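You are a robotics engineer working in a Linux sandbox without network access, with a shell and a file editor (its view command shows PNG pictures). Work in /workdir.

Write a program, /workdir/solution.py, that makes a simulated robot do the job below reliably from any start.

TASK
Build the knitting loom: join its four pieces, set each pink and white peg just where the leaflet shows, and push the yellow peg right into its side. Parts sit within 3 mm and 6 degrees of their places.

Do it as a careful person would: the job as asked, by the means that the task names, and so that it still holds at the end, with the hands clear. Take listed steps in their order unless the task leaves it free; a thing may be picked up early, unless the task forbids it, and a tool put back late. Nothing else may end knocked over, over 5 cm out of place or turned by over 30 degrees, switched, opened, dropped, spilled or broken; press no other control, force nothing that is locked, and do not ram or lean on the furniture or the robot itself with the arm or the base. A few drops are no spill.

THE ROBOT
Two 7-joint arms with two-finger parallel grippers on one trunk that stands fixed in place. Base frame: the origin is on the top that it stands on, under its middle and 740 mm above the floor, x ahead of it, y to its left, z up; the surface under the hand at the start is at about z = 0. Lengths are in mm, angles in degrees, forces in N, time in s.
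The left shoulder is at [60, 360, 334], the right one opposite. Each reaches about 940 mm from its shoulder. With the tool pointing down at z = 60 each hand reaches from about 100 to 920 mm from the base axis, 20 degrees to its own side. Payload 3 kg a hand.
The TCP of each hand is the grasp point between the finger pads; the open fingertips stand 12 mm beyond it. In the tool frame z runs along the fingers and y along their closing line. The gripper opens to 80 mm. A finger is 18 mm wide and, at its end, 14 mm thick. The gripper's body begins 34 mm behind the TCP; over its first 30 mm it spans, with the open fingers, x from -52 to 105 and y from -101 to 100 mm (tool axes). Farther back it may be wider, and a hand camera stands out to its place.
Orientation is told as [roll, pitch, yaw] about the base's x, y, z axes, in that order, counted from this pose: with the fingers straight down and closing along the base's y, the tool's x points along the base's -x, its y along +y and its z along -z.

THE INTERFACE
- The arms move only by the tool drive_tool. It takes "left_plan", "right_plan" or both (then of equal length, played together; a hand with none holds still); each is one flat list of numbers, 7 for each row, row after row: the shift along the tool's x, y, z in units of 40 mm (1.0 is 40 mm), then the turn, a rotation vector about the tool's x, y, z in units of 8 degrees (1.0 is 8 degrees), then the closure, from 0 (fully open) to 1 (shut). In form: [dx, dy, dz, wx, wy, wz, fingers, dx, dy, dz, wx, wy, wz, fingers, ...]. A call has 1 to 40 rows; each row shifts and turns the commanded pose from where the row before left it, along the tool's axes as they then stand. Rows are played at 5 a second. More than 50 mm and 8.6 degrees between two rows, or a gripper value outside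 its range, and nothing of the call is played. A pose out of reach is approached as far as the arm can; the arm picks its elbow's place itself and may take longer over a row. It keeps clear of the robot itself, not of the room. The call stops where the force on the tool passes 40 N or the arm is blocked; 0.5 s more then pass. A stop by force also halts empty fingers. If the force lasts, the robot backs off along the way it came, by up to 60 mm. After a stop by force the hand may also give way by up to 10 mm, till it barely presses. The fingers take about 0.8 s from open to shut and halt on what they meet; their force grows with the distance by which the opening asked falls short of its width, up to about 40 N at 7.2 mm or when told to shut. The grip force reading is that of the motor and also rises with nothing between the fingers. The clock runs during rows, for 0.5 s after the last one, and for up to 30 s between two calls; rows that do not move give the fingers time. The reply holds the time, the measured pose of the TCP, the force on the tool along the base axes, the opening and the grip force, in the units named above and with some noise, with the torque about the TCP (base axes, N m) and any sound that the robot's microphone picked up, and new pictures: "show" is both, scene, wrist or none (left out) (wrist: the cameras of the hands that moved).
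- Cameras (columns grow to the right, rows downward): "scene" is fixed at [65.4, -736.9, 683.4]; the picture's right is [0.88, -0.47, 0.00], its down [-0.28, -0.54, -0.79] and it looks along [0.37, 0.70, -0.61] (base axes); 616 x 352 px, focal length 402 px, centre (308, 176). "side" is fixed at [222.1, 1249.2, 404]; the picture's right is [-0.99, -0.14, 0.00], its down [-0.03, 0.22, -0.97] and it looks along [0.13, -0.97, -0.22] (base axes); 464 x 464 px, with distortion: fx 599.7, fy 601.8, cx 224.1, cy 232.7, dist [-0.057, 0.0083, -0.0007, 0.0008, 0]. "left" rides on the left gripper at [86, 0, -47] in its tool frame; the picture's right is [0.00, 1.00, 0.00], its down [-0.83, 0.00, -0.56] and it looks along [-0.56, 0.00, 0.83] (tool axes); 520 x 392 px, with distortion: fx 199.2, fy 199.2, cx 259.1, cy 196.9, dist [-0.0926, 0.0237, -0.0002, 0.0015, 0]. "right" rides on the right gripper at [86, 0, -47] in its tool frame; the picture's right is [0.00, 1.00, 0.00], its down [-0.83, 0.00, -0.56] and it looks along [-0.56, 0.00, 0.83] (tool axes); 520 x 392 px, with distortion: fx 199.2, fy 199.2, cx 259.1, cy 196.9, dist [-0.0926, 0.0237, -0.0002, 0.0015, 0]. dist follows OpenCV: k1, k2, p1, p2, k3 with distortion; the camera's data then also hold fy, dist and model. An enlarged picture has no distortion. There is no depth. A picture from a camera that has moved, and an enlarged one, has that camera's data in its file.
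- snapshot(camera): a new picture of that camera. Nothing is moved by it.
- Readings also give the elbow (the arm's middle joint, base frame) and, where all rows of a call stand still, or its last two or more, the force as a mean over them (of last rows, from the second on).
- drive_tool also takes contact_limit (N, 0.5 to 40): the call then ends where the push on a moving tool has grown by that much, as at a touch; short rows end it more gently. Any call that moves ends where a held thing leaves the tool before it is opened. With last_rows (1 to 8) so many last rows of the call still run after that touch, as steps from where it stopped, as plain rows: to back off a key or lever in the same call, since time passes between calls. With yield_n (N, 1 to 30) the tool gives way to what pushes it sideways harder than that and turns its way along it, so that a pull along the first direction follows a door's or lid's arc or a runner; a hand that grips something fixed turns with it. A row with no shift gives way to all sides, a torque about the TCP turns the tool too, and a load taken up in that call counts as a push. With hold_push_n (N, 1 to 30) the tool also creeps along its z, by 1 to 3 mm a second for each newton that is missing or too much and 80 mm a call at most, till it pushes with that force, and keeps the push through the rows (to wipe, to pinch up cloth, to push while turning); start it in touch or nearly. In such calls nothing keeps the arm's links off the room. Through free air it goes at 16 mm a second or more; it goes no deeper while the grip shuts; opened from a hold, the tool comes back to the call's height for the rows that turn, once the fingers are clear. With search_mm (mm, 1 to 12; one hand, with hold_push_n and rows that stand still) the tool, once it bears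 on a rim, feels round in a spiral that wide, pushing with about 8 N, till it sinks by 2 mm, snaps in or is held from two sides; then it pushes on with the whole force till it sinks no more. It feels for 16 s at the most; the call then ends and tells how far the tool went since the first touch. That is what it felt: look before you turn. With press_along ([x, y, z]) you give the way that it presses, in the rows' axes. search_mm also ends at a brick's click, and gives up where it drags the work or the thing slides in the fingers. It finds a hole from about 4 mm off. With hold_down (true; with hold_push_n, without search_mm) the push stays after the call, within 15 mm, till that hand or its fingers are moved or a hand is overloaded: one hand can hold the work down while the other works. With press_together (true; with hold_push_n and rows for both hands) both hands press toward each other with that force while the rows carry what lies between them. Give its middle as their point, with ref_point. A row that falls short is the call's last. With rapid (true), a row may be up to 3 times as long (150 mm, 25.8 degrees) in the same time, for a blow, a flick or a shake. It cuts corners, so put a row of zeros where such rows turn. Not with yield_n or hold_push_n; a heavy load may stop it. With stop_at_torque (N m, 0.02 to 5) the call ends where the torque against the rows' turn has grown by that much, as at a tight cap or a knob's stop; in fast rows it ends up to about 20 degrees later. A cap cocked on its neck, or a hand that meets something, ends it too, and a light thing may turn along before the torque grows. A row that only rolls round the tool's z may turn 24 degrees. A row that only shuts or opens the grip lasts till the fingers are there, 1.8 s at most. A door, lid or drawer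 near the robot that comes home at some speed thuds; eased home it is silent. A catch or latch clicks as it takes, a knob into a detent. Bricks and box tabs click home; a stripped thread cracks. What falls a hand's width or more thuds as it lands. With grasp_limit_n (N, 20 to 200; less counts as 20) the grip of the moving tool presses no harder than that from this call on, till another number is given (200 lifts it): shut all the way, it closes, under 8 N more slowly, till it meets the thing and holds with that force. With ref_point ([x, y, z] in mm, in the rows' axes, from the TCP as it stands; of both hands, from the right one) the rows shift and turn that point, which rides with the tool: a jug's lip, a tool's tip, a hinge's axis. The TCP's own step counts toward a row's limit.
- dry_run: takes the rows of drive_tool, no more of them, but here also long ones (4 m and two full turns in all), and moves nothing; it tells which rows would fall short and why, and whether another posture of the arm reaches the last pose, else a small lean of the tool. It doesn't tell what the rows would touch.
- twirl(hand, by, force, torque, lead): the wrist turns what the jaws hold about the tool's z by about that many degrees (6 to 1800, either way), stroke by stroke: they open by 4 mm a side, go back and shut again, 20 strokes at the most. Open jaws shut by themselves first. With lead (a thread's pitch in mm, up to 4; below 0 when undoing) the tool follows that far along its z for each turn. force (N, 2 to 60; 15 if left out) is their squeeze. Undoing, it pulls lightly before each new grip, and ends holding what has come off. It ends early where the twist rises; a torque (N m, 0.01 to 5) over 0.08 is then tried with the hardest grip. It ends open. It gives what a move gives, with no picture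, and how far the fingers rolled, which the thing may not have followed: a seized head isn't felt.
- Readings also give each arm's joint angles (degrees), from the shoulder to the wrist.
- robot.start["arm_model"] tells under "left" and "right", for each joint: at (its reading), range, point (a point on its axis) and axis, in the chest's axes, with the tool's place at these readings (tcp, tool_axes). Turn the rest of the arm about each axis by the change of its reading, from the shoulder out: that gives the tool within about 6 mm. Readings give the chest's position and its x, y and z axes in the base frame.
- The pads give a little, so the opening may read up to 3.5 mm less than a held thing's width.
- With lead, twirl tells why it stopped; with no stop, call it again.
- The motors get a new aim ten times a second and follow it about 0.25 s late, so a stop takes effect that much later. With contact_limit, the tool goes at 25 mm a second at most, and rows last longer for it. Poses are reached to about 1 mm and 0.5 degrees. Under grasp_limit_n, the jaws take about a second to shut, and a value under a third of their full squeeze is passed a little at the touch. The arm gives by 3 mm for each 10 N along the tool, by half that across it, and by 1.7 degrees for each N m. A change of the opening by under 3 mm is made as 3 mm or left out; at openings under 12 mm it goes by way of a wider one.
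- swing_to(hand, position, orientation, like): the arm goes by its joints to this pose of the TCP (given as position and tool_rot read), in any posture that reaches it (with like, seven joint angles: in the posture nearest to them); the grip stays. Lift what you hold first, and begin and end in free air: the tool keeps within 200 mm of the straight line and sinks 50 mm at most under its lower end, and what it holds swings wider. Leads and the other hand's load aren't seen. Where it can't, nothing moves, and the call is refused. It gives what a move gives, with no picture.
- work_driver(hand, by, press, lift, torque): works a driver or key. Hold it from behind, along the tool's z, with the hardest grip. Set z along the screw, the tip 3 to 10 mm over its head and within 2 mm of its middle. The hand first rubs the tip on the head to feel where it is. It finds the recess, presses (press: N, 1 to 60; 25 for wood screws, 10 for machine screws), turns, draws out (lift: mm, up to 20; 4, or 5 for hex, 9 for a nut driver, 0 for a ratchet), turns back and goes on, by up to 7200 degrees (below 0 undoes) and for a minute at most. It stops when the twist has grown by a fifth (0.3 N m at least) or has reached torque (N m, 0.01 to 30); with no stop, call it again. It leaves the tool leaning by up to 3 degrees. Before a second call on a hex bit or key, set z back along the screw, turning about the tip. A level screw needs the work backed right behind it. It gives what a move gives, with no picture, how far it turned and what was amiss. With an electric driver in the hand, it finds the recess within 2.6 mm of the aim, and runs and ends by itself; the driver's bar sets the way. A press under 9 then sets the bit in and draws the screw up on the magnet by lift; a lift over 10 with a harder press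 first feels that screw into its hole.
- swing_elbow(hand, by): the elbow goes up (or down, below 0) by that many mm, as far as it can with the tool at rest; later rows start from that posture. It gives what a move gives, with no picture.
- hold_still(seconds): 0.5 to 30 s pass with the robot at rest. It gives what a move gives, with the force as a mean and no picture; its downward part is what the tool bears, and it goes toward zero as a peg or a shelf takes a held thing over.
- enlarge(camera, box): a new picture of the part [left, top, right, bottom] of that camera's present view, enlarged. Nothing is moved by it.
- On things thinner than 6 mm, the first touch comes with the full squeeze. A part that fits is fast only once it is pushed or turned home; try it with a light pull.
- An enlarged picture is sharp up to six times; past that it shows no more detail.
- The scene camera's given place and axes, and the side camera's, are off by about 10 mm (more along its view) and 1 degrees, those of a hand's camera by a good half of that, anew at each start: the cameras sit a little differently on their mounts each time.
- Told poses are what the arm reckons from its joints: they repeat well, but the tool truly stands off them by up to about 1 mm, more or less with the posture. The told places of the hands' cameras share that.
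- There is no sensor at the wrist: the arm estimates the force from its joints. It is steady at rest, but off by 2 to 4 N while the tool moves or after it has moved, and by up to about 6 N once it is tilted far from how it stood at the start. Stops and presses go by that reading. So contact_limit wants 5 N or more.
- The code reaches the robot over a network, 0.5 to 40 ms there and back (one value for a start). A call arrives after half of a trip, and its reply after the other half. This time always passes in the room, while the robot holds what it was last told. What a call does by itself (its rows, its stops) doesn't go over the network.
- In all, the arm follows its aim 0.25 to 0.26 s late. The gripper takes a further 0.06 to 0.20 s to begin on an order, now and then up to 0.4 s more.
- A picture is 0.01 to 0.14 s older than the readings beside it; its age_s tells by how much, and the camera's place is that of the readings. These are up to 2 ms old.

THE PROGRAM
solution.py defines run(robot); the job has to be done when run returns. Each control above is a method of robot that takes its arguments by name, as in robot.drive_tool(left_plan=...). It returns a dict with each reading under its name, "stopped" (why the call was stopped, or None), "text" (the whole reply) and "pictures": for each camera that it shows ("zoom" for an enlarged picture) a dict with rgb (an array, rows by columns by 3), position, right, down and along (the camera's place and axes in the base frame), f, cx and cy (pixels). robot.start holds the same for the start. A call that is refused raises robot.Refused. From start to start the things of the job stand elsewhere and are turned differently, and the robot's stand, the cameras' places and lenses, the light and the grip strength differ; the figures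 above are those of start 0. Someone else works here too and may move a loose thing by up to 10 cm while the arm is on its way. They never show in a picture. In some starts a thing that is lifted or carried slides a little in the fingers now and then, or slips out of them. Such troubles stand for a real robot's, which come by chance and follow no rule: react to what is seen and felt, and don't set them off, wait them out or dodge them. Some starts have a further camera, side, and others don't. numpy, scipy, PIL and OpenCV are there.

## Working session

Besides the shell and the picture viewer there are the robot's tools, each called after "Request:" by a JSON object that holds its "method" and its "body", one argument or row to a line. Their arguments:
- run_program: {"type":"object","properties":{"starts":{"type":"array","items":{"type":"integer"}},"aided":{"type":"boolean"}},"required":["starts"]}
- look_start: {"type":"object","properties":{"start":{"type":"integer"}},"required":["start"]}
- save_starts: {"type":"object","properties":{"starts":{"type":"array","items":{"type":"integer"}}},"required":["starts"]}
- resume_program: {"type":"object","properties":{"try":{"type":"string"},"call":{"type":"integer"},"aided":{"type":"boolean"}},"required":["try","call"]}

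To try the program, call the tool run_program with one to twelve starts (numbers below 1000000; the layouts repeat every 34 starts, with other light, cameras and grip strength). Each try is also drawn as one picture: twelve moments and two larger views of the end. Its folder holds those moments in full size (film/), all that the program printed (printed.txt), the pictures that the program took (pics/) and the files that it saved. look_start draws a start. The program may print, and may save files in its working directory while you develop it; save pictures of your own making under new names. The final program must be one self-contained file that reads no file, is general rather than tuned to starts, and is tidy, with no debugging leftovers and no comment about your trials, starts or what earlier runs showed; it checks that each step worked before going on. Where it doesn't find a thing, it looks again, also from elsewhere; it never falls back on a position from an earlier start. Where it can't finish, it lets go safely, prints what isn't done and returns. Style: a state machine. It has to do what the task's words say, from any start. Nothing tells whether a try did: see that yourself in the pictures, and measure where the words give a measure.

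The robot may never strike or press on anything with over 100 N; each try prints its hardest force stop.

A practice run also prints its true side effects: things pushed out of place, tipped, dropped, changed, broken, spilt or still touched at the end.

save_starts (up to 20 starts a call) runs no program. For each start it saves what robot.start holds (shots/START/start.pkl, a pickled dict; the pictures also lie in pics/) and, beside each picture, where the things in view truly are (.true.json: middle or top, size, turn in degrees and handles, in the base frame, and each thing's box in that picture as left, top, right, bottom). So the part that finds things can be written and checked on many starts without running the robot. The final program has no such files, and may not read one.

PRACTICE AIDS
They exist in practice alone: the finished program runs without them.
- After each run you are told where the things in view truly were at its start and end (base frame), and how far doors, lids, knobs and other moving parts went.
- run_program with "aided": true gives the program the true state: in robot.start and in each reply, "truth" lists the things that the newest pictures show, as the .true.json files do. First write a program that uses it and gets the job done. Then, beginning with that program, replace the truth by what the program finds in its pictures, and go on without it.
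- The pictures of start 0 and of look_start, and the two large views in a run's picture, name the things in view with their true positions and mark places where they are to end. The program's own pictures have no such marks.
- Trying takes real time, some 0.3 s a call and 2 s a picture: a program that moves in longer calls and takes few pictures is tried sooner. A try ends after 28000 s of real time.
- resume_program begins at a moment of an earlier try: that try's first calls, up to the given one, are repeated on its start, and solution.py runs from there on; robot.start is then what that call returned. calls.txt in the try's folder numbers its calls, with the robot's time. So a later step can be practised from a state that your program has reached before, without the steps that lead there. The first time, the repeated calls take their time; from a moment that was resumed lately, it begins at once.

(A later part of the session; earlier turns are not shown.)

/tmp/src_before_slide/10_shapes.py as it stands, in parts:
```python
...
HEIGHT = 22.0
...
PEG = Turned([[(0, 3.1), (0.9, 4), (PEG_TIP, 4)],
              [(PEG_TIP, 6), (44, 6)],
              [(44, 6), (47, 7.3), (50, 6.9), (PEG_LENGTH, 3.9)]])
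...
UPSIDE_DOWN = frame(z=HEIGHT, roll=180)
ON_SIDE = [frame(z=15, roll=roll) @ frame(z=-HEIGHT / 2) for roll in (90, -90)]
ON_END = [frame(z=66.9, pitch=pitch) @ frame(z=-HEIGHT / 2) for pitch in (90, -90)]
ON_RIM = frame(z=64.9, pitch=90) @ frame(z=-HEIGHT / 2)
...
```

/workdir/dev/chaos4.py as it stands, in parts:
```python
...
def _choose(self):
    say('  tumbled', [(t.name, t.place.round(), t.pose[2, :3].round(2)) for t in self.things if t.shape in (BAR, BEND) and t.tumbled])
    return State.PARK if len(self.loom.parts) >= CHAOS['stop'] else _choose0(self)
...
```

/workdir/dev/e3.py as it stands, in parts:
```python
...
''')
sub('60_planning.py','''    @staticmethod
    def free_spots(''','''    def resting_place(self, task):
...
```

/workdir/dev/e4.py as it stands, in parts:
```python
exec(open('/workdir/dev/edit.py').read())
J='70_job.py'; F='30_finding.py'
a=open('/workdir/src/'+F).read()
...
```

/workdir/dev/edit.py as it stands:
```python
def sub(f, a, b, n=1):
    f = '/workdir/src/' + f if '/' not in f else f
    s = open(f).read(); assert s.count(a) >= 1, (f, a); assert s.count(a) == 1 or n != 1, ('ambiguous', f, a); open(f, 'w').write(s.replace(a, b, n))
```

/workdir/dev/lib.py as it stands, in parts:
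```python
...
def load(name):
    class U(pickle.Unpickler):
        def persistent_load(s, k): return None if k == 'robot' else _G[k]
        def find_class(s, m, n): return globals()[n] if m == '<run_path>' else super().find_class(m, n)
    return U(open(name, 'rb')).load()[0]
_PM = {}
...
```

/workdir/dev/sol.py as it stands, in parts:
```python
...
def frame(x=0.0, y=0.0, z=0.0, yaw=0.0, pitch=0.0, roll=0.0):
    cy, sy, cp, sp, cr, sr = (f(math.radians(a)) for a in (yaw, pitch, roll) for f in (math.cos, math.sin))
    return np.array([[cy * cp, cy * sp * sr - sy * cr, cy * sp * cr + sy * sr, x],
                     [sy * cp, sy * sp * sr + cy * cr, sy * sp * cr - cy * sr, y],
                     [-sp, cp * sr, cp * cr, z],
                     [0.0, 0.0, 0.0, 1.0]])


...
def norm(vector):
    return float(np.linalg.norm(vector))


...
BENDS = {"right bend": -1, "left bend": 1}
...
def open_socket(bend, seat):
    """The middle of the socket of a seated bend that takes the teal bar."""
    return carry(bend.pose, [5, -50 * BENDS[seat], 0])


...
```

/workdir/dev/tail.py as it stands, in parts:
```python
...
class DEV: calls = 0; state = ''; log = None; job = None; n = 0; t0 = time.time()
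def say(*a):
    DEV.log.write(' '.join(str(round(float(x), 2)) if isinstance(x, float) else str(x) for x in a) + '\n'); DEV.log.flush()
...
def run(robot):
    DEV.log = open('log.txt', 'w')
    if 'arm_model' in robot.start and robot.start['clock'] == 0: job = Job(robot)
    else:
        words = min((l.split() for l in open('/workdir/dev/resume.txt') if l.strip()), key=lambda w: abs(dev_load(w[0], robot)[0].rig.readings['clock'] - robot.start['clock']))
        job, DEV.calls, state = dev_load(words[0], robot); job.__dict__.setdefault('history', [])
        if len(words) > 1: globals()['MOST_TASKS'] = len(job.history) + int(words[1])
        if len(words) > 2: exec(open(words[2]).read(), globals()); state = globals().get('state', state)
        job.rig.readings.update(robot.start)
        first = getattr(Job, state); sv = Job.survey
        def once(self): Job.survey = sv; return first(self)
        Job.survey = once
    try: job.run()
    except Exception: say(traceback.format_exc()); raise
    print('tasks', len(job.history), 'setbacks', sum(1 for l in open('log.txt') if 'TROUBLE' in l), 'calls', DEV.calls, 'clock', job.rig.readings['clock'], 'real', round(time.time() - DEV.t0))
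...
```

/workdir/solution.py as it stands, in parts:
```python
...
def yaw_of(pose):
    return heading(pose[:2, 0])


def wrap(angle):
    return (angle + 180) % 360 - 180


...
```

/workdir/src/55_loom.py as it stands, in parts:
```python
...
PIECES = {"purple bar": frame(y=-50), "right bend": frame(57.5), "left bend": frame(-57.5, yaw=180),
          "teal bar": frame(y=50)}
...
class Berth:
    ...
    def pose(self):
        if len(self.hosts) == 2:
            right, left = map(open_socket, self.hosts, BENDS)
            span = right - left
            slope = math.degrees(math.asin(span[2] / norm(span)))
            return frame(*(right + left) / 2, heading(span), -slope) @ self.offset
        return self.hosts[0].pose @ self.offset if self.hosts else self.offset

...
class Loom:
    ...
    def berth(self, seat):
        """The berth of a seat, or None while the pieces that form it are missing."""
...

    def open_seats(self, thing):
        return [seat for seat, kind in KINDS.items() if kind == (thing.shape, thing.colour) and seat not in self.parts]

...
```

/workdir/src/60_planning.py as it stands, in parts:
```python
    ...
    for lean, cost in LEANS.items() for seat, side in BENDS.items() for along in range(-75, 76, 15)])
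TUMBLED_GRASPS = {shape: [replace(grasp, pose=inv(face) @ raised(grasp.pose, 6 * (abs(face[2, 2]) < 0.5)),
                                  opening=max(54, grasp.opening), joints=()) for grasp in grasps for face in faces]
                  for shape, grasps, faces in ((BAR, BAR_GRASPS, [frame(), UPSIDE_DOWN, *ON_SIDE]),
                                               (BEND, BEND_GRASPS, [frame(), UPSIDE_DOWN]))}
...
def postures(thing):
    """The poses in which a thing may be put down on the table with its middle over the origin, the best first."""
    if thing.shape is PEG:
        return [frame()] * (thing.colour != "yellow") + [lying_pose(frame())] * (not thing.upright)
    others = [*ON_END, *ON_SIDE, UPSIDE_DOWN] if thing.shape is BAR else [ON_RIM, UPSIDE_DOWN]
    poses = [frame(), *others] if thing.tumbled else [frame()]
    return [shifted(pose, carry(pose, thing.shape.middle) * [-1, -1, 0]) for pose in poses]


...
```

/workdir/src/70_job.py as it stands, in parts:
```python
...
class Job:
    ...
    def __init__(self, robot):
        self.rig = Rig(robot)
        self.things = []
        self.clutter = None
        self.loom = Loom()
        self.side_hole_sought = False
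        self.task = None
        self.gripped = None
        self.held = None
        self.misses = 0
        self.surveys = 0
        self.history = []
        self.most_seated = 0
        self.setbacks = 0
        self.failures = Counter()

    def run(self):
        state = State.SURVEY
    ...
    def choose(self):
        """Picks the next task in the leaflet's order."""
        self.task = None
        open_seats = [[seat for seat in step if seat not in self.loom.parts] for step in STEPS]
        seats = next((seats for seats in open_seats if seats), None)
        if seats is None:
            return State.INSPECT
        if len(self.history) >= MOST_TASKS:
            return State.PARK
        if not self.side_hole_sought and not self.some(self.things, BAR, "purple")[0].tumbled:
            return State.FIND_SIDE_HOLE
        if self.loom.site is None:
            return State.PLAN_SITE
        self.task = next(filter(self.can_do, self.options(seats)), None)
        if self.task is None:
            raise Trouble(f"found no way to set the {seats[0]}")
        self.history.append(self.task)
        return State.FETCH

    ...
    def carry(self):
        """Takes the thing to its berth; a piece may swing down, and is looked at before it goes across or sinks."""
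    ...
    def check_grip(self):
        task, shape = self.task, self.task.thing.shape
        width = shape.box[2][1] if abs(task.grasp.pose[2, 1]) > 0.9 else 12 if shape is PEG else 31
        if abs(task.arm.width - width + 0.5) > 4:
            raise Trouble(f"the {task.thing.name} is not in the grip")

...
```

```bash
cd /workdir && grep -v "^      fit" runs/070_start202/log.txt | cut -c1-200 | sed -n 140,200p; cat > /tmp/t2.py <<'E'
import sys,time
sys.path.insert(0,'/workdir/dev')
from lib import *
for run in sorted(glob.glob('runs/06[89]_*')+glob.glob('runs/070_*')+glob.glob('runs/06[234]_*')):
    out=[]
    for f in sorted(glob.glob(run+'/st*_choose.pkl')):
        try: job=load(f)
        except Exception as e: continue
        P=job.loom.parts
        if all(b in P for b in BENDS) and 'teal bar' not in P:
            a,b=(open_socket(P[s],s) for s in BENDS)
            out.append((f[-15:-11],round(norm(a-b)-125,1)))
    g=[l.split()[2] for l in open(run+'/log.txt') if 'gap error' in l]
    print(run[5:],out,g)
E
timeout 550 python3 /tmp/t2.py
```

```text
CARRY call 625 clock 831.4 real 1420
AIM call 630 clock 839.1 real 1438
LAY call 631 clock 839.1 real 1439
RELEASE call 633 clock 841.9 real 1445
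CHECK call 635 clock 844.4 real 1446
  tumbled []
CHOOSE call 636 clock 844.4 real 1449
  task teal bar [210.  59.   0.] -> teal bar [324. -37.   0.] left cost 1.37 pick [-63. 336.  14. -27.  -0.   0.] put [ -56.  477.   14. -109.   -0.    0.]
FETCH call 637 clock 844.4 real 1449
CARRY call 644 clock 851.7 real 1456
AIM call 649 clock 859.1 real 1470
  gap error -2.53 [-178.60823590189847, 179.56836493011474]
ENTER call 650 clock 859.1 real 1471
    meas [-0.58 -0.07 25.63 -0.49 -0.19 -0.28] F [ 1.2  2.2 -2.2] w 29.9
    meas [ 0.24 -0.05 24.58  0.53 -0.16 -0.14] F [ 0.1  2.4 -1.9] w 29.9
    meas [-0.1   0.55 17.03  0.14  4.36 -0.3 ] F [0.2 2.1 5.5] w 29.9
SEAT call 656 clock 863.9 real 1479
    meas [-0.1   0.48 16.82  0.07  4.56 -0.28] F [0.2 2.1 5.5] w 29.9
    ! 658 drive_tool stopped in row 4 (left hand): the force on the tool changed by as much as was asked; the c  [([323.6, -37.5, 29.9], [-0.7, 2.8, -0.6])]
    meas [-0.24  1.11 15.81  0.25  5.73  0.09] F [-0.7  2.8 -0.6] w 29.9
    ! 660 drive_tool stopped in row 4 (left hand): the force on the tool changed by as much as was asked; the c  [([323.6, -37.0, 29.9], [-1.7, 2.5, -2.5])]
    meas [-0.19  0.74 15.9   0.02  5.75  0.32] F [-1.7  2.5 -2.5] w 29.9
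    ! 662 drive_tool stopped in row 4 (left hand): the force on the tool changed by as much as was asked; the c  [([323.6, -37.3, 29.9], [-1.3, 2.5, -2.5])]
    meas [-0.67  0.99 15.82  0.19  6.08  0.31] F [-1.3  2.5 -2.5] w 29.9
  TROUBLE the teal bar did not go home
RECOVER call 663 clock 868.7 real 1491
    ! 666 drive_tool stopped in row 38 (left hand): the force on the tool changed by as much as was asked; the   [([209.5, 58.7, 39.4], [1.7, 0.9, -2.7])]
SURVEY call 669 clock 886.7 real 1525
  found {'wood_f': 3, 'teal_f': 1, 'purple_f': 1, 'pink': 7, 'white': 5, 'yellow': 1} lying 0 seated 2 MB 446
  tumbled []
CHOOSE call 720 clock 916.5 real 1595
  TROUBLE no teal bend is to be seen
RECOVER call 720 clock 916.5 real 1595
SURVEY call 720 clock 916.5 real 1595
  found {'wood_f': 3, 'teal_f': 1, 'purple_f': 1, 'pink': 7, 'white': 7, 'yellow': 1} lying 0 seated 2 MB 446
SURVEY call 769 clock 971.7 real 1682
  found {'wood_f': 3, 'teal_f': 1, 'purple_f': 1, 'pink': 7, 'white': 7, 'yellow': 1} lying 0 seated 2 MB 446
SURVEY call 818 clock 1027.4 real 1779
  found {'wood_f': 3, 'teal_f': 1, 'purple_f': 1, 'pink': 7, 'white': 7, 'yellow': 1} lying 0 seated 2 MB 446
  tumbled []
CHOOSE call 867 clock 1081.2 real 1863
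  TROUBLE no teal bend is to be seen
RECOVER call 867 clock 1081.2 real 1863
PARK call 867 clock 1081.2 real 1863
062_start200 [('0178', -0.5)] ['-0.95']
062_start201 [('0187', -1.1)] ['-1.44']
062_start202 [('0277', 0.7)] ['0.43']
062_start203 [('0175', 0.9), ('0197', 0.9)] ['0.48']
062_start204 [('0175', 0.1)] ['-1.02']
062_start205 [('0146', 2.0), ('0166', 2.0)] ['1.21']
062_start206 [('0174', 0.5)] ['0.24']
062_start207 [('0186', 1.0)] ['0.29']
063_start208 [('0147', 1.3), ('0209', 1.2)] ['1.16', '0.75']
063_start209 [('0152', 1.4)] ['1.0']
063_start210 [('0182', 0.9)] ['0.34']
063_start211 [('0256', 1.1)] ['0.7']
063_start212 [('0172', -0.6)] ['-0.95']
063_start213 [('0163', 0.2), ('0185', 0.2)] ['0.31']
063_start214 [('0238', -0.4), ('0261', -0.4), ('0324', -0.7)] ['-0.87']
063_start215 [('0174', -0.6)] ['-0.86']
064_start216 [('0166', 0.7), ('0187', 0.7)] ['0.6']
064_start217 [('0239', 0.3)] ['-0.24']
064_start218 [('0139', 0.6), ('0158', 0.6)] ['0.34']
064_start219 [('0200', -0.6)] ['-0.34']
064_start220 [('0173', 0.7)] ['0.27']
064_start221 [('0189', 1.0)] ['0.66']
064_start222 [('0165', -0.3), ('0185', -0.3)] ['-0.48']
064_start223 [('0156', -0.7)] ['-0.53']
068_start201 [('0160', 1.1)] ['0.92']
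068_start204 [('0171', 0.4)] ['-0.56']
068_start207 [('0235', 0.5)] ['-0.19']
068_start210 [('0454', 1.2)] ['0.82']
068_start213 [('0163', 0.3), ('0185', 0.3)] ['0.62']
068_start216 [('0256', -1.0), ('0275', -1.0)] ['-2.26', '-2.18']
068_start219 [('0135', -0.3)] ['-0.48']
068_start225 [('0260', 0.5)] ['-0.07']
069_start200 [('0332', 1.7), ('0397', 1.2), ('0417', 1.2), ('0424', 1.2), ('0445', 1.2), ('0510', 2.1), ('0530', 2.1)] ['1.75', '1.36', '0.71', '0.4']
069_start203 [('0377', 0.6), ('0398', 0.6), ('0464', 0.2), ('0513', 0.2), ('0562', 0.4), ('0611', 0.1), ('0660', 0.3)] []
069_start205 [('0342', 2.3), ('0361', 2.3), ('0426', 1.6), ('0446', 1.6), ('0511', 2.3), ('0531', 2.3), ('0537', 2.3), ('0561', 2.3)] ['2.71', '2.58']
069_start208 [('0358', -3.0), ('0422', 2.1), ('0486', 0.9), ('0584', 0.9), ('0604', 0.9)] ['0.66']
069_start212 [('0308', 3.1), ('0372', 2.9), ('0436', 3.6)] ['2.96', '1.84']
069_start215 [('0576', 0.9), ('0640', 1.7), ('0659', 1.7), ('0724', 1.9), ('0773', 1.2), ('0822', 1.7), ('0871', 1.7)] []
069_start217 [('0358', -1.3), ('0423', 0.5), ('0443', 0.5), ('0447', 0.5), ('0467', 0.5), ('0486', 0.5), ('0600', 3.4), ('0620', 3.4)] ['4.17', '3.51', '2.79']
069_start220 [('0425', -0.0), ('0489', -0.1), ('0538', -0.3), ('0587', -0.6), ('0636', -0.4), ('0685', -0.5)] []
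070_start202 [('0487', -3.1), ('0552', -2.7), ('0617', -2.1), ('0636', -2.1)] ['-2.53']
070_start203 [('0336', 3.0), ('0357', 3.0), ('0424', 2.9), ('0473', 3.0), ('0522', 2.9), ('0571', 2.9)] []
070_start206 [('0473', 0.5), ('0538', 1.9), ('0558', 1.9), ('0622', 1.3), ('0642', 1.3)] ['1.08', '0.49']
070_start209 [('0364', 2.4)] []
070_start211 [('0530', -3.0), ('0597', -3.3), ('0661', -3.0), ('0680', -3.0)] []
070_start215 [('0397', -0.7), ('0461', 0.1), ('0482', 0.1), ('0546', 0.3), ('0595', 0.1), ('0644', 0.4)] []
070_start218 [('0355', -0.1), ('0375', -0.1), ('0441', 1.2), ('0461', 1.2), ('0525', 1.0)] ['0.87']
070_start220 [('0430', -2.3), ('0494', -0.8), ('0558', -0.5), ('0578', -0.5), ('0584', -0.5), ('0606', -0.5)] ['-1.21']
```

```bash
cd /workdir && rm -rf /tmp/src_before_edge && cp -r src /tmp/src_before_edge && cat > /tmp/e1.py <<'E'
exec(open('dev/edit.py').read())
sub('10_shapes.py', '''ON_END = [''', '''ON_EDGE = [frame(z=18.4, roll=roll) @ frame(z=-HEIGHT / 2) for roll in (45, -45, 135, -135)]
ON_END = [''')
sub('60_planning.py', '''6 * (abs(face[2, 2]) < 0.5)),''', '''6 * (abs(face[2, 2]) < 0.9)),''')
sub('60_planning.py', '''[frame(), UPSIDE_DOWN, *ON_SIDE]),''', '''[frame(), UPSIDE_DOWN, *ON_SIDE, *ON_EDGE]),''')
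sub('60_planning.py', '''[*ON_END, *ON_SIDE, UPSIDE_DOWN] if''', '''[*ON_END, *ON_SIDE, UPSIDE_DOWN, *ON_EDGE] if''')
sub('55_loom.py', '''    def open_seats(self, thing):''', '''    def pinching_bend(self):
        """The seat of the bend that is turned farthest inward, if the two leave too little room for the teal bar."""
        if len(self.pieces) != len(PIECES) - 1:
            return None
        play = {seat: -side * carry(inv(self.site), open_socket(self.parts[seat], seat))[0] - 62.5
                for seat, side in BENDS.items()}
        return min(play, key=play.get) if sum(play.values()) < -1.8 else None

    def open_seats(self, thing):''')
sub('70_job.py', '''        self.failures = Counter()
''', '''        self.failures = Counter()
        self.reopened = set()
''')
sub('70_job.py', '''        """Picks the next task in the leaflet's order."""
        self.task = None
''', '''        """Picks the next task in the leaflet's order; a bend that pinches is seated once more."""
        self.task = None
        for seat in {self.loom.pinching_bend()} - {None, *self.reopened}:
            self.reopened.add(seat)
            del self.loom.parts[seat]
''')
sub('70_job.py', '''        width = shape.box[2][1] if abs(task.grasp.pose[2, 1]) > 0.9 else 12 if shape is PEG else 31
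        if abs(task.arm.width - width + 0.5) > 4:
''', '''        width = shape.box[2][1] if abs(task.grasp.pose[2, 1]) > 0.9 else 12 if shape is PEG else 31
        if abs(task.arm.width - width + 0.5) > (10 if task.thing.tumbled else 4):
''')
E
python3 /tmp/e1.py; sed -i "s/job.__dict__.setdefault('history', \[\])/job.__dict__.setdefault('reopened', set())/" dev/tail.py; sed -i "s/    return U(open(name, 'rb')).load()\[0\]/    j = U(open(name, 'rb')).load()[0]; j.__dict__.setdefault('reopened', set()); return j/" dev/lib.py; bash dev/build.sh; timeout 550 python3 dev/stuck.py 070_start203:424 070_start215:546; for r in 069_start203 069_start215 069_start220 070_start209 070_start211; do echo $r; grep -h "tumbled\|TROUBLE" runs/$r/log.txt | tail -4 | cut -c1-200; done
```

```text
070_start203 424 teal bar 79 18 s [('purple bar', array([ 487., -452.,   11.])), ('teal bar', array([ 584., -460.,   29.])), ('teal bend', array([ 543., -365.,   11.])), ('teal bend', array([ 530., -546.,   11.]))]
    teal bar right 16.0 open 54 skew 0.0 [ -9. 530.  34.  84.  39. -16.] ->  [366.  40.  67.] [1. 0. 0.]
    teal bar right 16.1 open 54 skew 0.0 [ -9. 530.  34.  84.  39. -16.] ->  [255.  -4.  67.] [1. 0. 0.]
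    teal bar right 16.1 open 54 skew 0.0 [ -9. 530.  34.  84.  39. -16.] ->  [360.  41.  67.] [1. 0. 0.]
    teal bar right 17.2 open 54 skew 0.0 [-13. 535.  34. -71.  39.  16.] ->  [354.  40.  67.] [-1.  0.  0.]
070_start215 546 teal bar 108 27 s [('purple bar', array([375., 169.,  11.])), ('teal bar', array([457., 220.,  28.])), ('teal bend', array([370., 271.,  11.])), ('teal bend', array([464., 118.,  11.]))]
    teal bar left 15.5 open 54 skew 0.0 [-21. 435.  33. -28.  39.  15.] ->  [230. 114.  67.] [1. 0. 0.]
    teal bar left 15.5 open 54 skew 0.0 [-21. 435.  33. -28.  39.  15.] ->  [596.  45.  67.] [1. 0. 0.]
    teal bar left 15.6 open 54 skew 0.0 [-21. 435.  33. -28.  39.  15.] ->  [229. 120.  67.] [1. 0. 0.]
    teal bar left 17.2 open 54 skew 0.0 [-23. 456.  33. -26.  39.  15.] ->  [199.  45.  67.] [1. 0. 0.]
069_start203
  tumbled []
  TROUBLE found no way to set the teal bar
  tumbled []
  TROUBLE found no way to set the teal bar
069_start215
  tumbled [('teal bar', array([429., 198.,  12.]), array([ 0.01,  0.01, -1.  ]))]
  TROUBLE found no way to set the teal bar
  tumbled [('teal bar', array([429., 198.,  12.]), array([-0., -0., -1.]))]
  TROUBLE found no way to set the teal bar
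069_start220
  tumbled [('teal bar', array([478.,  82.,  11.]), array([-0.  ,  0.01, -1.  ]))]
  TROUBLE found no way to set the teal bar
  tumbled [('teal bar', array([478.,  82.,  11.]), array([-0.,  0., -1.]))]
  TROUBLE found no way to set the teal bar
070_start209
  tumbled []
  tumbled []
  tumbled []
  tumbled []
070_start211
  tumbled []
  tumbled []
  tumbled []
  tumbled []
```

```bash
cd /workdir && cat > /tmp/e1.py <<'E'
exec(open('dev/edit.py').read())
sub('70_job.py', '''        task, shape = self.task, self.task.thing.shape
        width = shape.box[2][1] if abs(task.grasp.pose[2, 1]) > 0.9 else 12 if shape is PEG else 31
        if abs(task.arm.width - width + 0.5) > (10 if task.thing.tumbled else 4):
''', '''        task, shape, lengthwise = self.task, self.task.thing.shape, abs(self.task.grasp.pose[2, 1])
        width = shape.box[2][1] if lengthwise > 0.9 else 12 if shape is PEG else 35 if lengthwise > 0.5 else 31
        if abs(task.arm.width - width + 0.5) > 4:
''')
E
python3 /tmp/e1.py; sed -i 's/lengthwise = self.task, self.task.thing.shape, abs/axial = self.task, self.task.thing.shape, abs/; s/if lengthwise > 0.9 else 12 if shape is PEG else 35 if lengthwise > 0.5/if axial > 0.9 else 12 if shape is PEG else 35 if axial > 0.5/' src/70_job.py; grep -n "axial" src/70_job.py
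bash dev/build.sh dev/tail.py
cat > dev/resume.txt <<'E'
/workdir/runs/070_start203/st0424_choose.pkl 4
/workdir/runs/070_start202/st0487_choose.pkl 3
/workdir/runs/069_start203/st0464_choose.pkl 4
/workdir/runs/069_start220/st0489_choose.pkl 6
/workdir/runs/070_start215/st0546_choose.pkl 4
E
```

```text
517:        task, shape, axial = self.task, self.task.thing.shape, abs(self.task.grasp.pose[2, 1])
518:        width = shape.box[2][1] if axial > 0.9 else 12 if shape is PEG else 35 if axial > 0.5 else 31
```

Request:
{"method": "resume_program", "body": {
  "try": "070_start203",
  "call": 424
}}

```text
start 203: the program ran to its end; ended at 695 s after 126 calls; force stops 0; side effects: none; picture: runs/071_start203/film.png
truly, at the start (base frame, mm): knitting loom bar middle [291.0, -103.0, 11.0], turned 81.0 degrees; knitting loom bar middle [152.0, 66.0, 11.0], turned 75.0 degrees; knitting loom bend middle [290.0, 431.0, 11.0], turned -94.0 degrees; knitting loom bend middle [106.0, -148.0, 11.0], turned 61.0 degrees; loom peg middle [262.0, 274.0, 6.0], turned 78.0 degrees; loom peg middle [203.0, 233.0, 26.0], turned 172.0 degrees; loom peg middle [347.0, 243.0, 36.0], turned -106.0 degrees; loom peg middle [335.0, 201.0, 36.0], turned -106.0 degrees; loom peg middle [389.0, 231.0, 36.0], turned -106.0 degrees; loom peg middle [377.0, 189.0, 36.0], turned -106.0 degrees; loom peg middle [491.0, 326.0, 26.0], turned 147.0 degrees; loom peg middle [279.0, -281.0, 36.0], turned -89.0 degrees; loom peg middle [225.0, -385.0, 26.0], turned 12.0 degrees; loom peg middle [323.0, -280.0, 36.0], turned -89.0 degrees; loom peg middle [202.0, -429.0, 26.0], turned -99.0 degrees; loom peg middle [367.0, -279.0, 36.0], turned -89.0 degrees
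truly, at the end (base frame, mm): knitting loom bar middle [492.0, -453.0, 11.0], turned -93.0 degrees; knitting loom bar middle [592.0, -459.0, 11.0], turned 86.0 degrees; knitting loom bend middle [548.0, -367.0, 11.0], turned 87.0 degrees; knitting loom bend middle [537.0, -545.0, 11.0], turned -93.0 degrees; loom peg middle [262.0, 274.0, 6.0], turned 78.0 degrees; loom peg middle [203.0, 233.0, 26.0], turned 172.0 degrees; loom peg middle [346.0, 243.0, 36.0], turned -106.0 degrees; loom peg middle [584.0, -535.0, 34.0], turned 148.0 degrees; loom peg middle [389.0, 231.0, 36.0], turned -106.0 degrees; loom peg middle [377.0, 189.0, 36.0], turned -106.0 degrees; loom peg middle [491.0, 326.0, 26.0], turned 147.0 degrees; loom peg middle [279.0, -281.0, 36.0], turned -89.0 degrees; loom peg middle [225.0, -385.0, 26.0], turned 12.0 degrees; loom peg middle [323.0, -280.0, 36.0], turned -89.0 degrees; loom peg middle [202.0, -429.0, 26.0], turned -99.0 degrees; loom peg middle [367.0, -279.0, 36.0], turned -89.0 degrees
Not done: pink peg 1, white peg 1, pink peg 2, white peg 2, pink peg 3, white peg 3, white peg 4, pink peg 5, white peg 5, pink peg 6, white peg 6, pink peg 7, white peg 7, yellow peg
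tasks 14 setbacks 0 calls 550 clock 695.3 real 628
```

Request:
{"method": "resume_program", "body": {
  "try": "070_start202",
  "call": 487
}}

```text
start 202: the program ran to its end; ended at 734 s after 80 calls; force stops 1, the hardest at 40 N; side effects: none; picture: runs/072_start202/film.png
truly, at the start (base frame, mm): knitting loom bar middle [286.0, -61.0, 11.0], turned -120.0 degrees; knitting loom bar middle [429.0, -40.0, 11.0], turned -128.0 degrees; knitting loom bend middle [134.0, 102.0, 11.0], turned -77.0 degrees; knitting loom bend middle [317.0, -242.0, 11.0], turned -54.0 degrees; loom peg middle [279.0, 314.0, 26.0], turned 41.0 degrees; loom peg middle [308.0, 163.0, 36.0], turned -93.0 degrees; loom peg middle [354.0, 204.0, 36.0], turned -93.0 degrees; loom peg middle [352.0, 161.0, 36.0], turned -93.0 degrees; loom peg middle [398.0, 202.0, 36.0], turned -93.0 degrees; loom peg middle [385.0, 134.0, 26.0], turned -13.0 degrees; loom peg middle [403.0, 317.0, 26.0], turned -165.0 degrees; loom peg middle [216.0, -332.0, 26.0], turned 131.0 degrees; loom peg middle [281.0, -465.0, 26.0], turned 124.0 degrees; loom peg middle [313.0, -358.0, 36.0], turned -90.0 degrees; loom peg middle [313.0, -402.0, 36.0], turned -90.0 degrees; loom peg middle [357.0, -358.0, 36.0], turned -90.0 degrees
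truly, at the end (base frame, mm): knitting loom bar middle [351.0, -134.0, 11.0], turned 15.0 degrees; knitting loom bar middle [327.0, -37.0, 11.0], turned -165.0 degrees; knitting loom bend middle [426.0, -63.0, 11.0], turned 14.0 degrees; knitting loom bend middle [252.0, -108.0, 11.0], turned -166.0 degrees; loom peg middle [279.0, 314.0, 26.0], turned 41.0 degrees; loom peg middle [308.0, 163.0, 36.0], turned -93.0 degrees; loom peg middle [354.0, 204.0, 36.0], turned -93.0 degrees; loom peg middle [352.0, 161.0, 36.0], turned -93.0 degrees; loom peg middle [398.0, 202.0, 36.0], turned -93.0 degrees; loom peg middle [385.0, 134.0, 26.0], turned -13.0 degrees; loom peg middle [402.0, -21.0, 34.0], turned 176.0 degrees; loom peg middle [216.0, -332.0, 26.0], turned 131.0 degrees; loom peg middle [281.0, -465.0, 26.0], turned 124.0 degrees; loom peg middle [313.0, -358.0, 36.0], turned -90.0 degrees; loom peg middle [313.0, -402.0, 36.0], turned -90.0 degrees; loom peg middle [357.0, -358.0, 36.0], turned -90.0 degrees
Not done: pink peg 1, white peg 1, pink peg 2, white peg 2, pink peg 3, white peg 3, white peg 4, pink peg 5, white peg 5, pink peg 6, white peg 6, pink peg 7, white peg 7, yellow peg
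tasks 12 setbacks 0 calls 567 clock 734.3 real 557
```

Request:
{"method": "resume_program", "body": {
  "try": "069_start220",
  "call": 489
}}

```text
start 220: the program ran to its end; ended at 850 s after 166 calls; force stops 0; side effects: none; picture: runs/073_start220/film.png
truly, at the start (base frame, mm): knitting loom bar middle [304.0, -456.0, 11.0], turned 144.0 degrees; knitting loom bar middle [394.0, -272.0, 11.0], turned -170.0 degrees; knitting loom bend middle [203.0, -250.0, 11.0], turned -90.0 degrees; knitting loom bend middle [151.0, -483.0, 11.0], turned 86.0 degrees; loom peg middle [127.0, 27.0, 26.0], turned 14.0 degrees; loom peg middle [190.0, -82.0, 36.0], turned -113.0 degrees; loom peg middle [462.0, -72.0, 26.0], turned 67.0 degrees; loom peg middle [230.0, -100.0, 36.0], turned -113.0 degrees; loom peg middle [288.0, -77.0, 36.0], turned -113.0 degrees; loom peg middle [271.0, -117.0, 36.0], turned -113.0 degrees; loom peg middle [387.0, -96.0, 26.0], turned 140.0 degrees; loom peg middle [216.0, -574.0, 26.0], turned 112.0 degrees; loom peg middle [125.0, -670.0, 26.0], turned 58.0 degrees; loom peg middle [326.0, -602.0, 36.0], turned -80.0 degrees; loom peg middle [194.0, -661.0, 26.0], turned 77.0 degrees; loom peg middle [369.0, -594.0, 36.0], turned -80.0 degrees
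truly, at the end (base frame, mm): knitting loom bar middle [466.0, 14.0, 11.0], turned -9.0 degrees; knitting loom bar middle [465.0, 330.0, 11.0], turned 30.0 degrees; knitting loom bend middle [386.0, 78.0, 11.0], turned 169.0 degrees; knitting loom bend middle [563.0, 50.0, 11.0], turned -9.0 degrees; loom peg middle [127.0, 27.0, 26.0], turned 14.0 degrees; loom peg middle [190.0, -82.0, 36.0], turned -113.0 degrees; loom peg middle [462.0, -72.0, 26.0], turned 67.0 degrees; loom peg middle [230.0, -100.0, 36.0], turned -113.0 degrees; loom peg middle [288.0, -77.0, 36.0], turned -113.0 degrees; loom peg middle [271.0, -117.0, 36.0], turned -113.0 degrees; loom peg middle [387.0, -96.0, 26.0], turned 140.0 degrees; loom peg middle [216.0, -574.0, 26.0], turned 112.0 degrees; loom peg middle [125.0, -670.0, 26.0], turned 58.0 degrees; loom peg middle [326.0, -602.0, 36.0], turned -80.0 degrees; loom peg middle [194.0, -661.0, 26.0], turned 77.0 degrees; loom peg middle [369.0, -594.0, 36.0], turned -80.0 degrees
Not done: teal bar, pink peg 1, white peg 1, pink peg 2, white peg 2, pink peg 3, white peg 3, pink peg 4, white peg 4, pink peg 5, white peg 5, pink peg 6, white peg 6, pink peg 7, white peg 7, yellow peg
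tasks 15 setbacks 0 calls 655 clock 849.5 real 630
```

```bash
cd /workdir && for r in 071_start203 072_start202 073_start220; do echo == $r; grep -v "^      fit" runs/$r/log.txt | grep "task\|TROUBLE\|gap\|seated\|!\|SLIDE" | cut -c1-220; done; grep -n "40 N" runs/072_start202/calls.txt | cut -c1-500
```

```text
== 071_start203
  task teal bar [ 593. -461.   23.] -> spot [366.  40.  67.] right cost 16.04 pick [ -9. 530.  34.  84.  39. -16.] put [ 52. 489.  86.  53. -50.   0.]
  task teal bar [366.  40.  67.] -> spot [360.  30.   0.] right cost 5.02 pick [ 52. 486.  86.   7. -50.  -0.] put [ 54. 507.  17.  36.  40.   0.]
  task teal bar [359.  30.   0.] -> teal bar [ 587. -460.    0.] right cost 0.95 pick [ 51. 477.  14.  39.  -0.   0.] put [-13. 539.  14.  99.  -0.   0.]
  gap error 3.34 [178.62862787407778, -179.57484192736587]
    ! 482 drive_tool stopped in row 7 (right hand): the force on the tool changed by as much as was asked; the   [([586.3, -478.8, 34.0], [0.0, -0.1, 0.4])]
  gap error 3.13 [178.69568497520237, -179.70531027843532]
    ! 496 drive_tool stopped in row 7 (right hand): the force on the tool changed by as much as was asked; the   [([587.5, -479.0, 33.8], [1.1, 0.1, 0.9])]
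  gap error 1.91 [179.50544299385996, -179.74828945299222]
    ! 508 drive_tool stopped in row 6 (right hand): the force on the tool changed by as much as was asked; the   [([587.6, -476.4, 34.8], [-0.6, -0.2, 1.0])]
  gap error 1.85 [179.27075732817713, 179.9157661856433]
  seated teal bar misfit 0.57 [0.45 0.32 0.  ]
  task pink peg [335. 201.  11.] -> pink peg 4 [ 584. -536.    8.] right cost 0.62 pick [ 64. 625.  45.  54.  -0.  -0.] put [-19. 552.  42.  30.  -0.   0.]
  seated pink peg 4 misfit 0.24 [-0.18  0.15  0.18]
== 072_start202
  task teal bend [393. -73.   0.] -> right bend [394. -73.   0.] right cost 0.77 pick [ 35. 459.  14.  26.  -0.   0.] put [ 35. 459.  14.  25.  -0.   0.]
  seated right bend misfit 0.44 [-0.24  0.07  0.  ]
  task teal bar [ 512. -494.    0.] -> teal bar [326. -39.   0.] right cost 0.2 pick [-17. 472.  14.  17.  -0.   0.] put [ 50. 417.  14. -36.  -0.   0.]
  gap error 0.15 [0.5036164582573122, 0.24349129506521194]
  seated teal bar misfit 0.38 [ 0.34 -0.02  0.  ]
  task pink peg [403. 317.   1.] -> pink peg 4 [402. -23.   8.] right cost 0.32 pick [ 63. 759.  35.  30.  -0.  -0.] put [ 45. 480.  42.  30.  -0.   0.]
    ! 555 drive_tool stopped in row 7 (right hand): the force on the tool changed by as much as was asked; the   [([402.1, -22.5, 54.4], [-0.1, -1.7, 1.6])]
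    ! 557 drive_tool stopped in row 1 (right hand): it sank and bears again, or is held from two sides; the com  [([401.9, -22.4, 42.9], [0.2, -1.4, 1.3])]
  seated pink peg 4 misfit 0.3 [ 0.13 -0.04  0.3 ]
== 073_start220
  task teal bend [424. 108.   0.] -> spot [417.  77.   0.] right cost 7.49 pick [ 56. 621.  14. -36.  -0.   0.] put [ 55. 592.  14. -35.  -0.   0.]
SLIDE call 498 clock 633.8 real 407
  found {'wood_f': 3, 'purple_f': 1, 'teal_f': 3, 'pink': 7, 'white': 7, 'yellow': 1} lying 0 seated 3 MB 417
  task teal bend [419.  78.   0.] -> left bend [418.  78.   0.] right cost 5.27 pick [ 54. 533.  16.  40.  15.   0.] put [ 55. 532.  16.  42.  15.   0.]
  seated left bend misfit 0.16 [-0.12 -0.09  0.  ]
  task teal bar [483.  77.  22.] -> spot [240. 135.  22.] right cost 23.19 pick [ 45. 621.  17. -47.  15.   0.] put [ 72. 539.  16.  48.  15.   0.]
  task teal bar [240. 136.  22.] -> spot [440. 265.  67.] left cost 14.21 pick [-52. 306.  18.  -9.  40.  -0.] put [ -15.  391.   86. -105.  -50.   -0.]
  task teal bar [440. 265.  67.] -> spot [465. 330.   0.] right cost 5.68 pick [ 59. 714.  86.   1. -50.  -0.] put [ 60. 784.  17. 150.  40.   0.]
  task teal bend [530.  61.   0.] -> right bend [531.  55.   0.] right cost 0.26 pick [ 38. 654.  14.  30.  -0.   0.] put [ 37. 649.  14.  27.  -0.   0.]
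  seated right bend misfit 0.55 [0.46 0.17 0.  ]
```

```bash
cd /workdir && cat > /tmp/e1.py <<'E'
exec(open('dev/edit.py').read())
sub('55_loom.py', '''    def pinching_bend(self):
        """The seat of the bend that is turned farthest inward, if the two leave too little room for the teal bar."""
        if len(self.pieces) != len(PIECES) - 1:
            return None
        play = {seat: -side * carry(inv(self.site), open_socket(self.parts[seat], seat))[0] - 62.5
                for seat, side in BENDS.items()}
        return min(play, key=play.get) if sum(play.values()) < -1.8 else None
''', '''    def askew_bend(self):
        """The seat of the bend that is most to blame if the gap for the teal bar is too narrow or too wide."""
        if len(self.pieces) != len(PIECES) - 1:
            return None
        spread = {seat: -side * carry(inv(self.site), open_socket(self.parts[seat], seat))[0] - 62.5
                  for seat, side in BENDS.items()}
        excess = sum(spread.values())
        return None if -1.8 < excess < 2.6 else max(spread, key=lambda seat: spread[seat] * excess)
''')
sub('70_job.py', '''a bend that pinches is seated once more."""
        self.task = None
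        for seat in {self.loom.pinching_bend()} - {None, *self.reopened}:
            self.reopened.add(seat)
            del self.loom.parts[seat]
''', '''a bend that sits askew is seated once more."""
        self.task = None
        askew = self.loom.askew_bend()
        if askew and askew not in self.reopened:
            self.reopened.add(askew)
            del self.loom.parts[askew]
''')
E
python3 /tmp/e1.py; awk 'length>120{print FILENAME": "FNR}' src/*.py; bash dev/build.sh; python3 -c "import ast;ast.parse(open('solution.py').read())"; cat > /tmp/t3.py <<'E'
import sys
sys.path.insert(0,'/workdir/dev')
from lib import *
for f in ['070_start202/st0487','070_start203/st0336','069_start212/st0308','064_start216/st0166','062_start205/st0146','070_start211/st0530']:
    j=load('runs/'+f+'_choose.pkl'); print(f, j.loom.askew_bend(), [round(wrap(yaw_of(inv(j.loom.berth(s).pose)@j.loom.parts[s].pose)),1) for s in BENDS])
E
python3 /tmp/t3.py; tail -3 solution.py; grep -c "say(\|DEV\|CHAOS" solution.py
```

```text
070_start202/st0487 right bend [1.8, -0.2]
070_start203/st0336 right bend [-1.0, 0.6]
069_start212/st0308 right bend [-1.3, 0.7]
064_start216/st0166 None [-0.0, -0.2]
062_start205/st0146 None [-0.6, 0.3]
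070_start211/st0530 left bend [-0.0, -1.4]

def run(robot):
    Job(robot).run()
0
```

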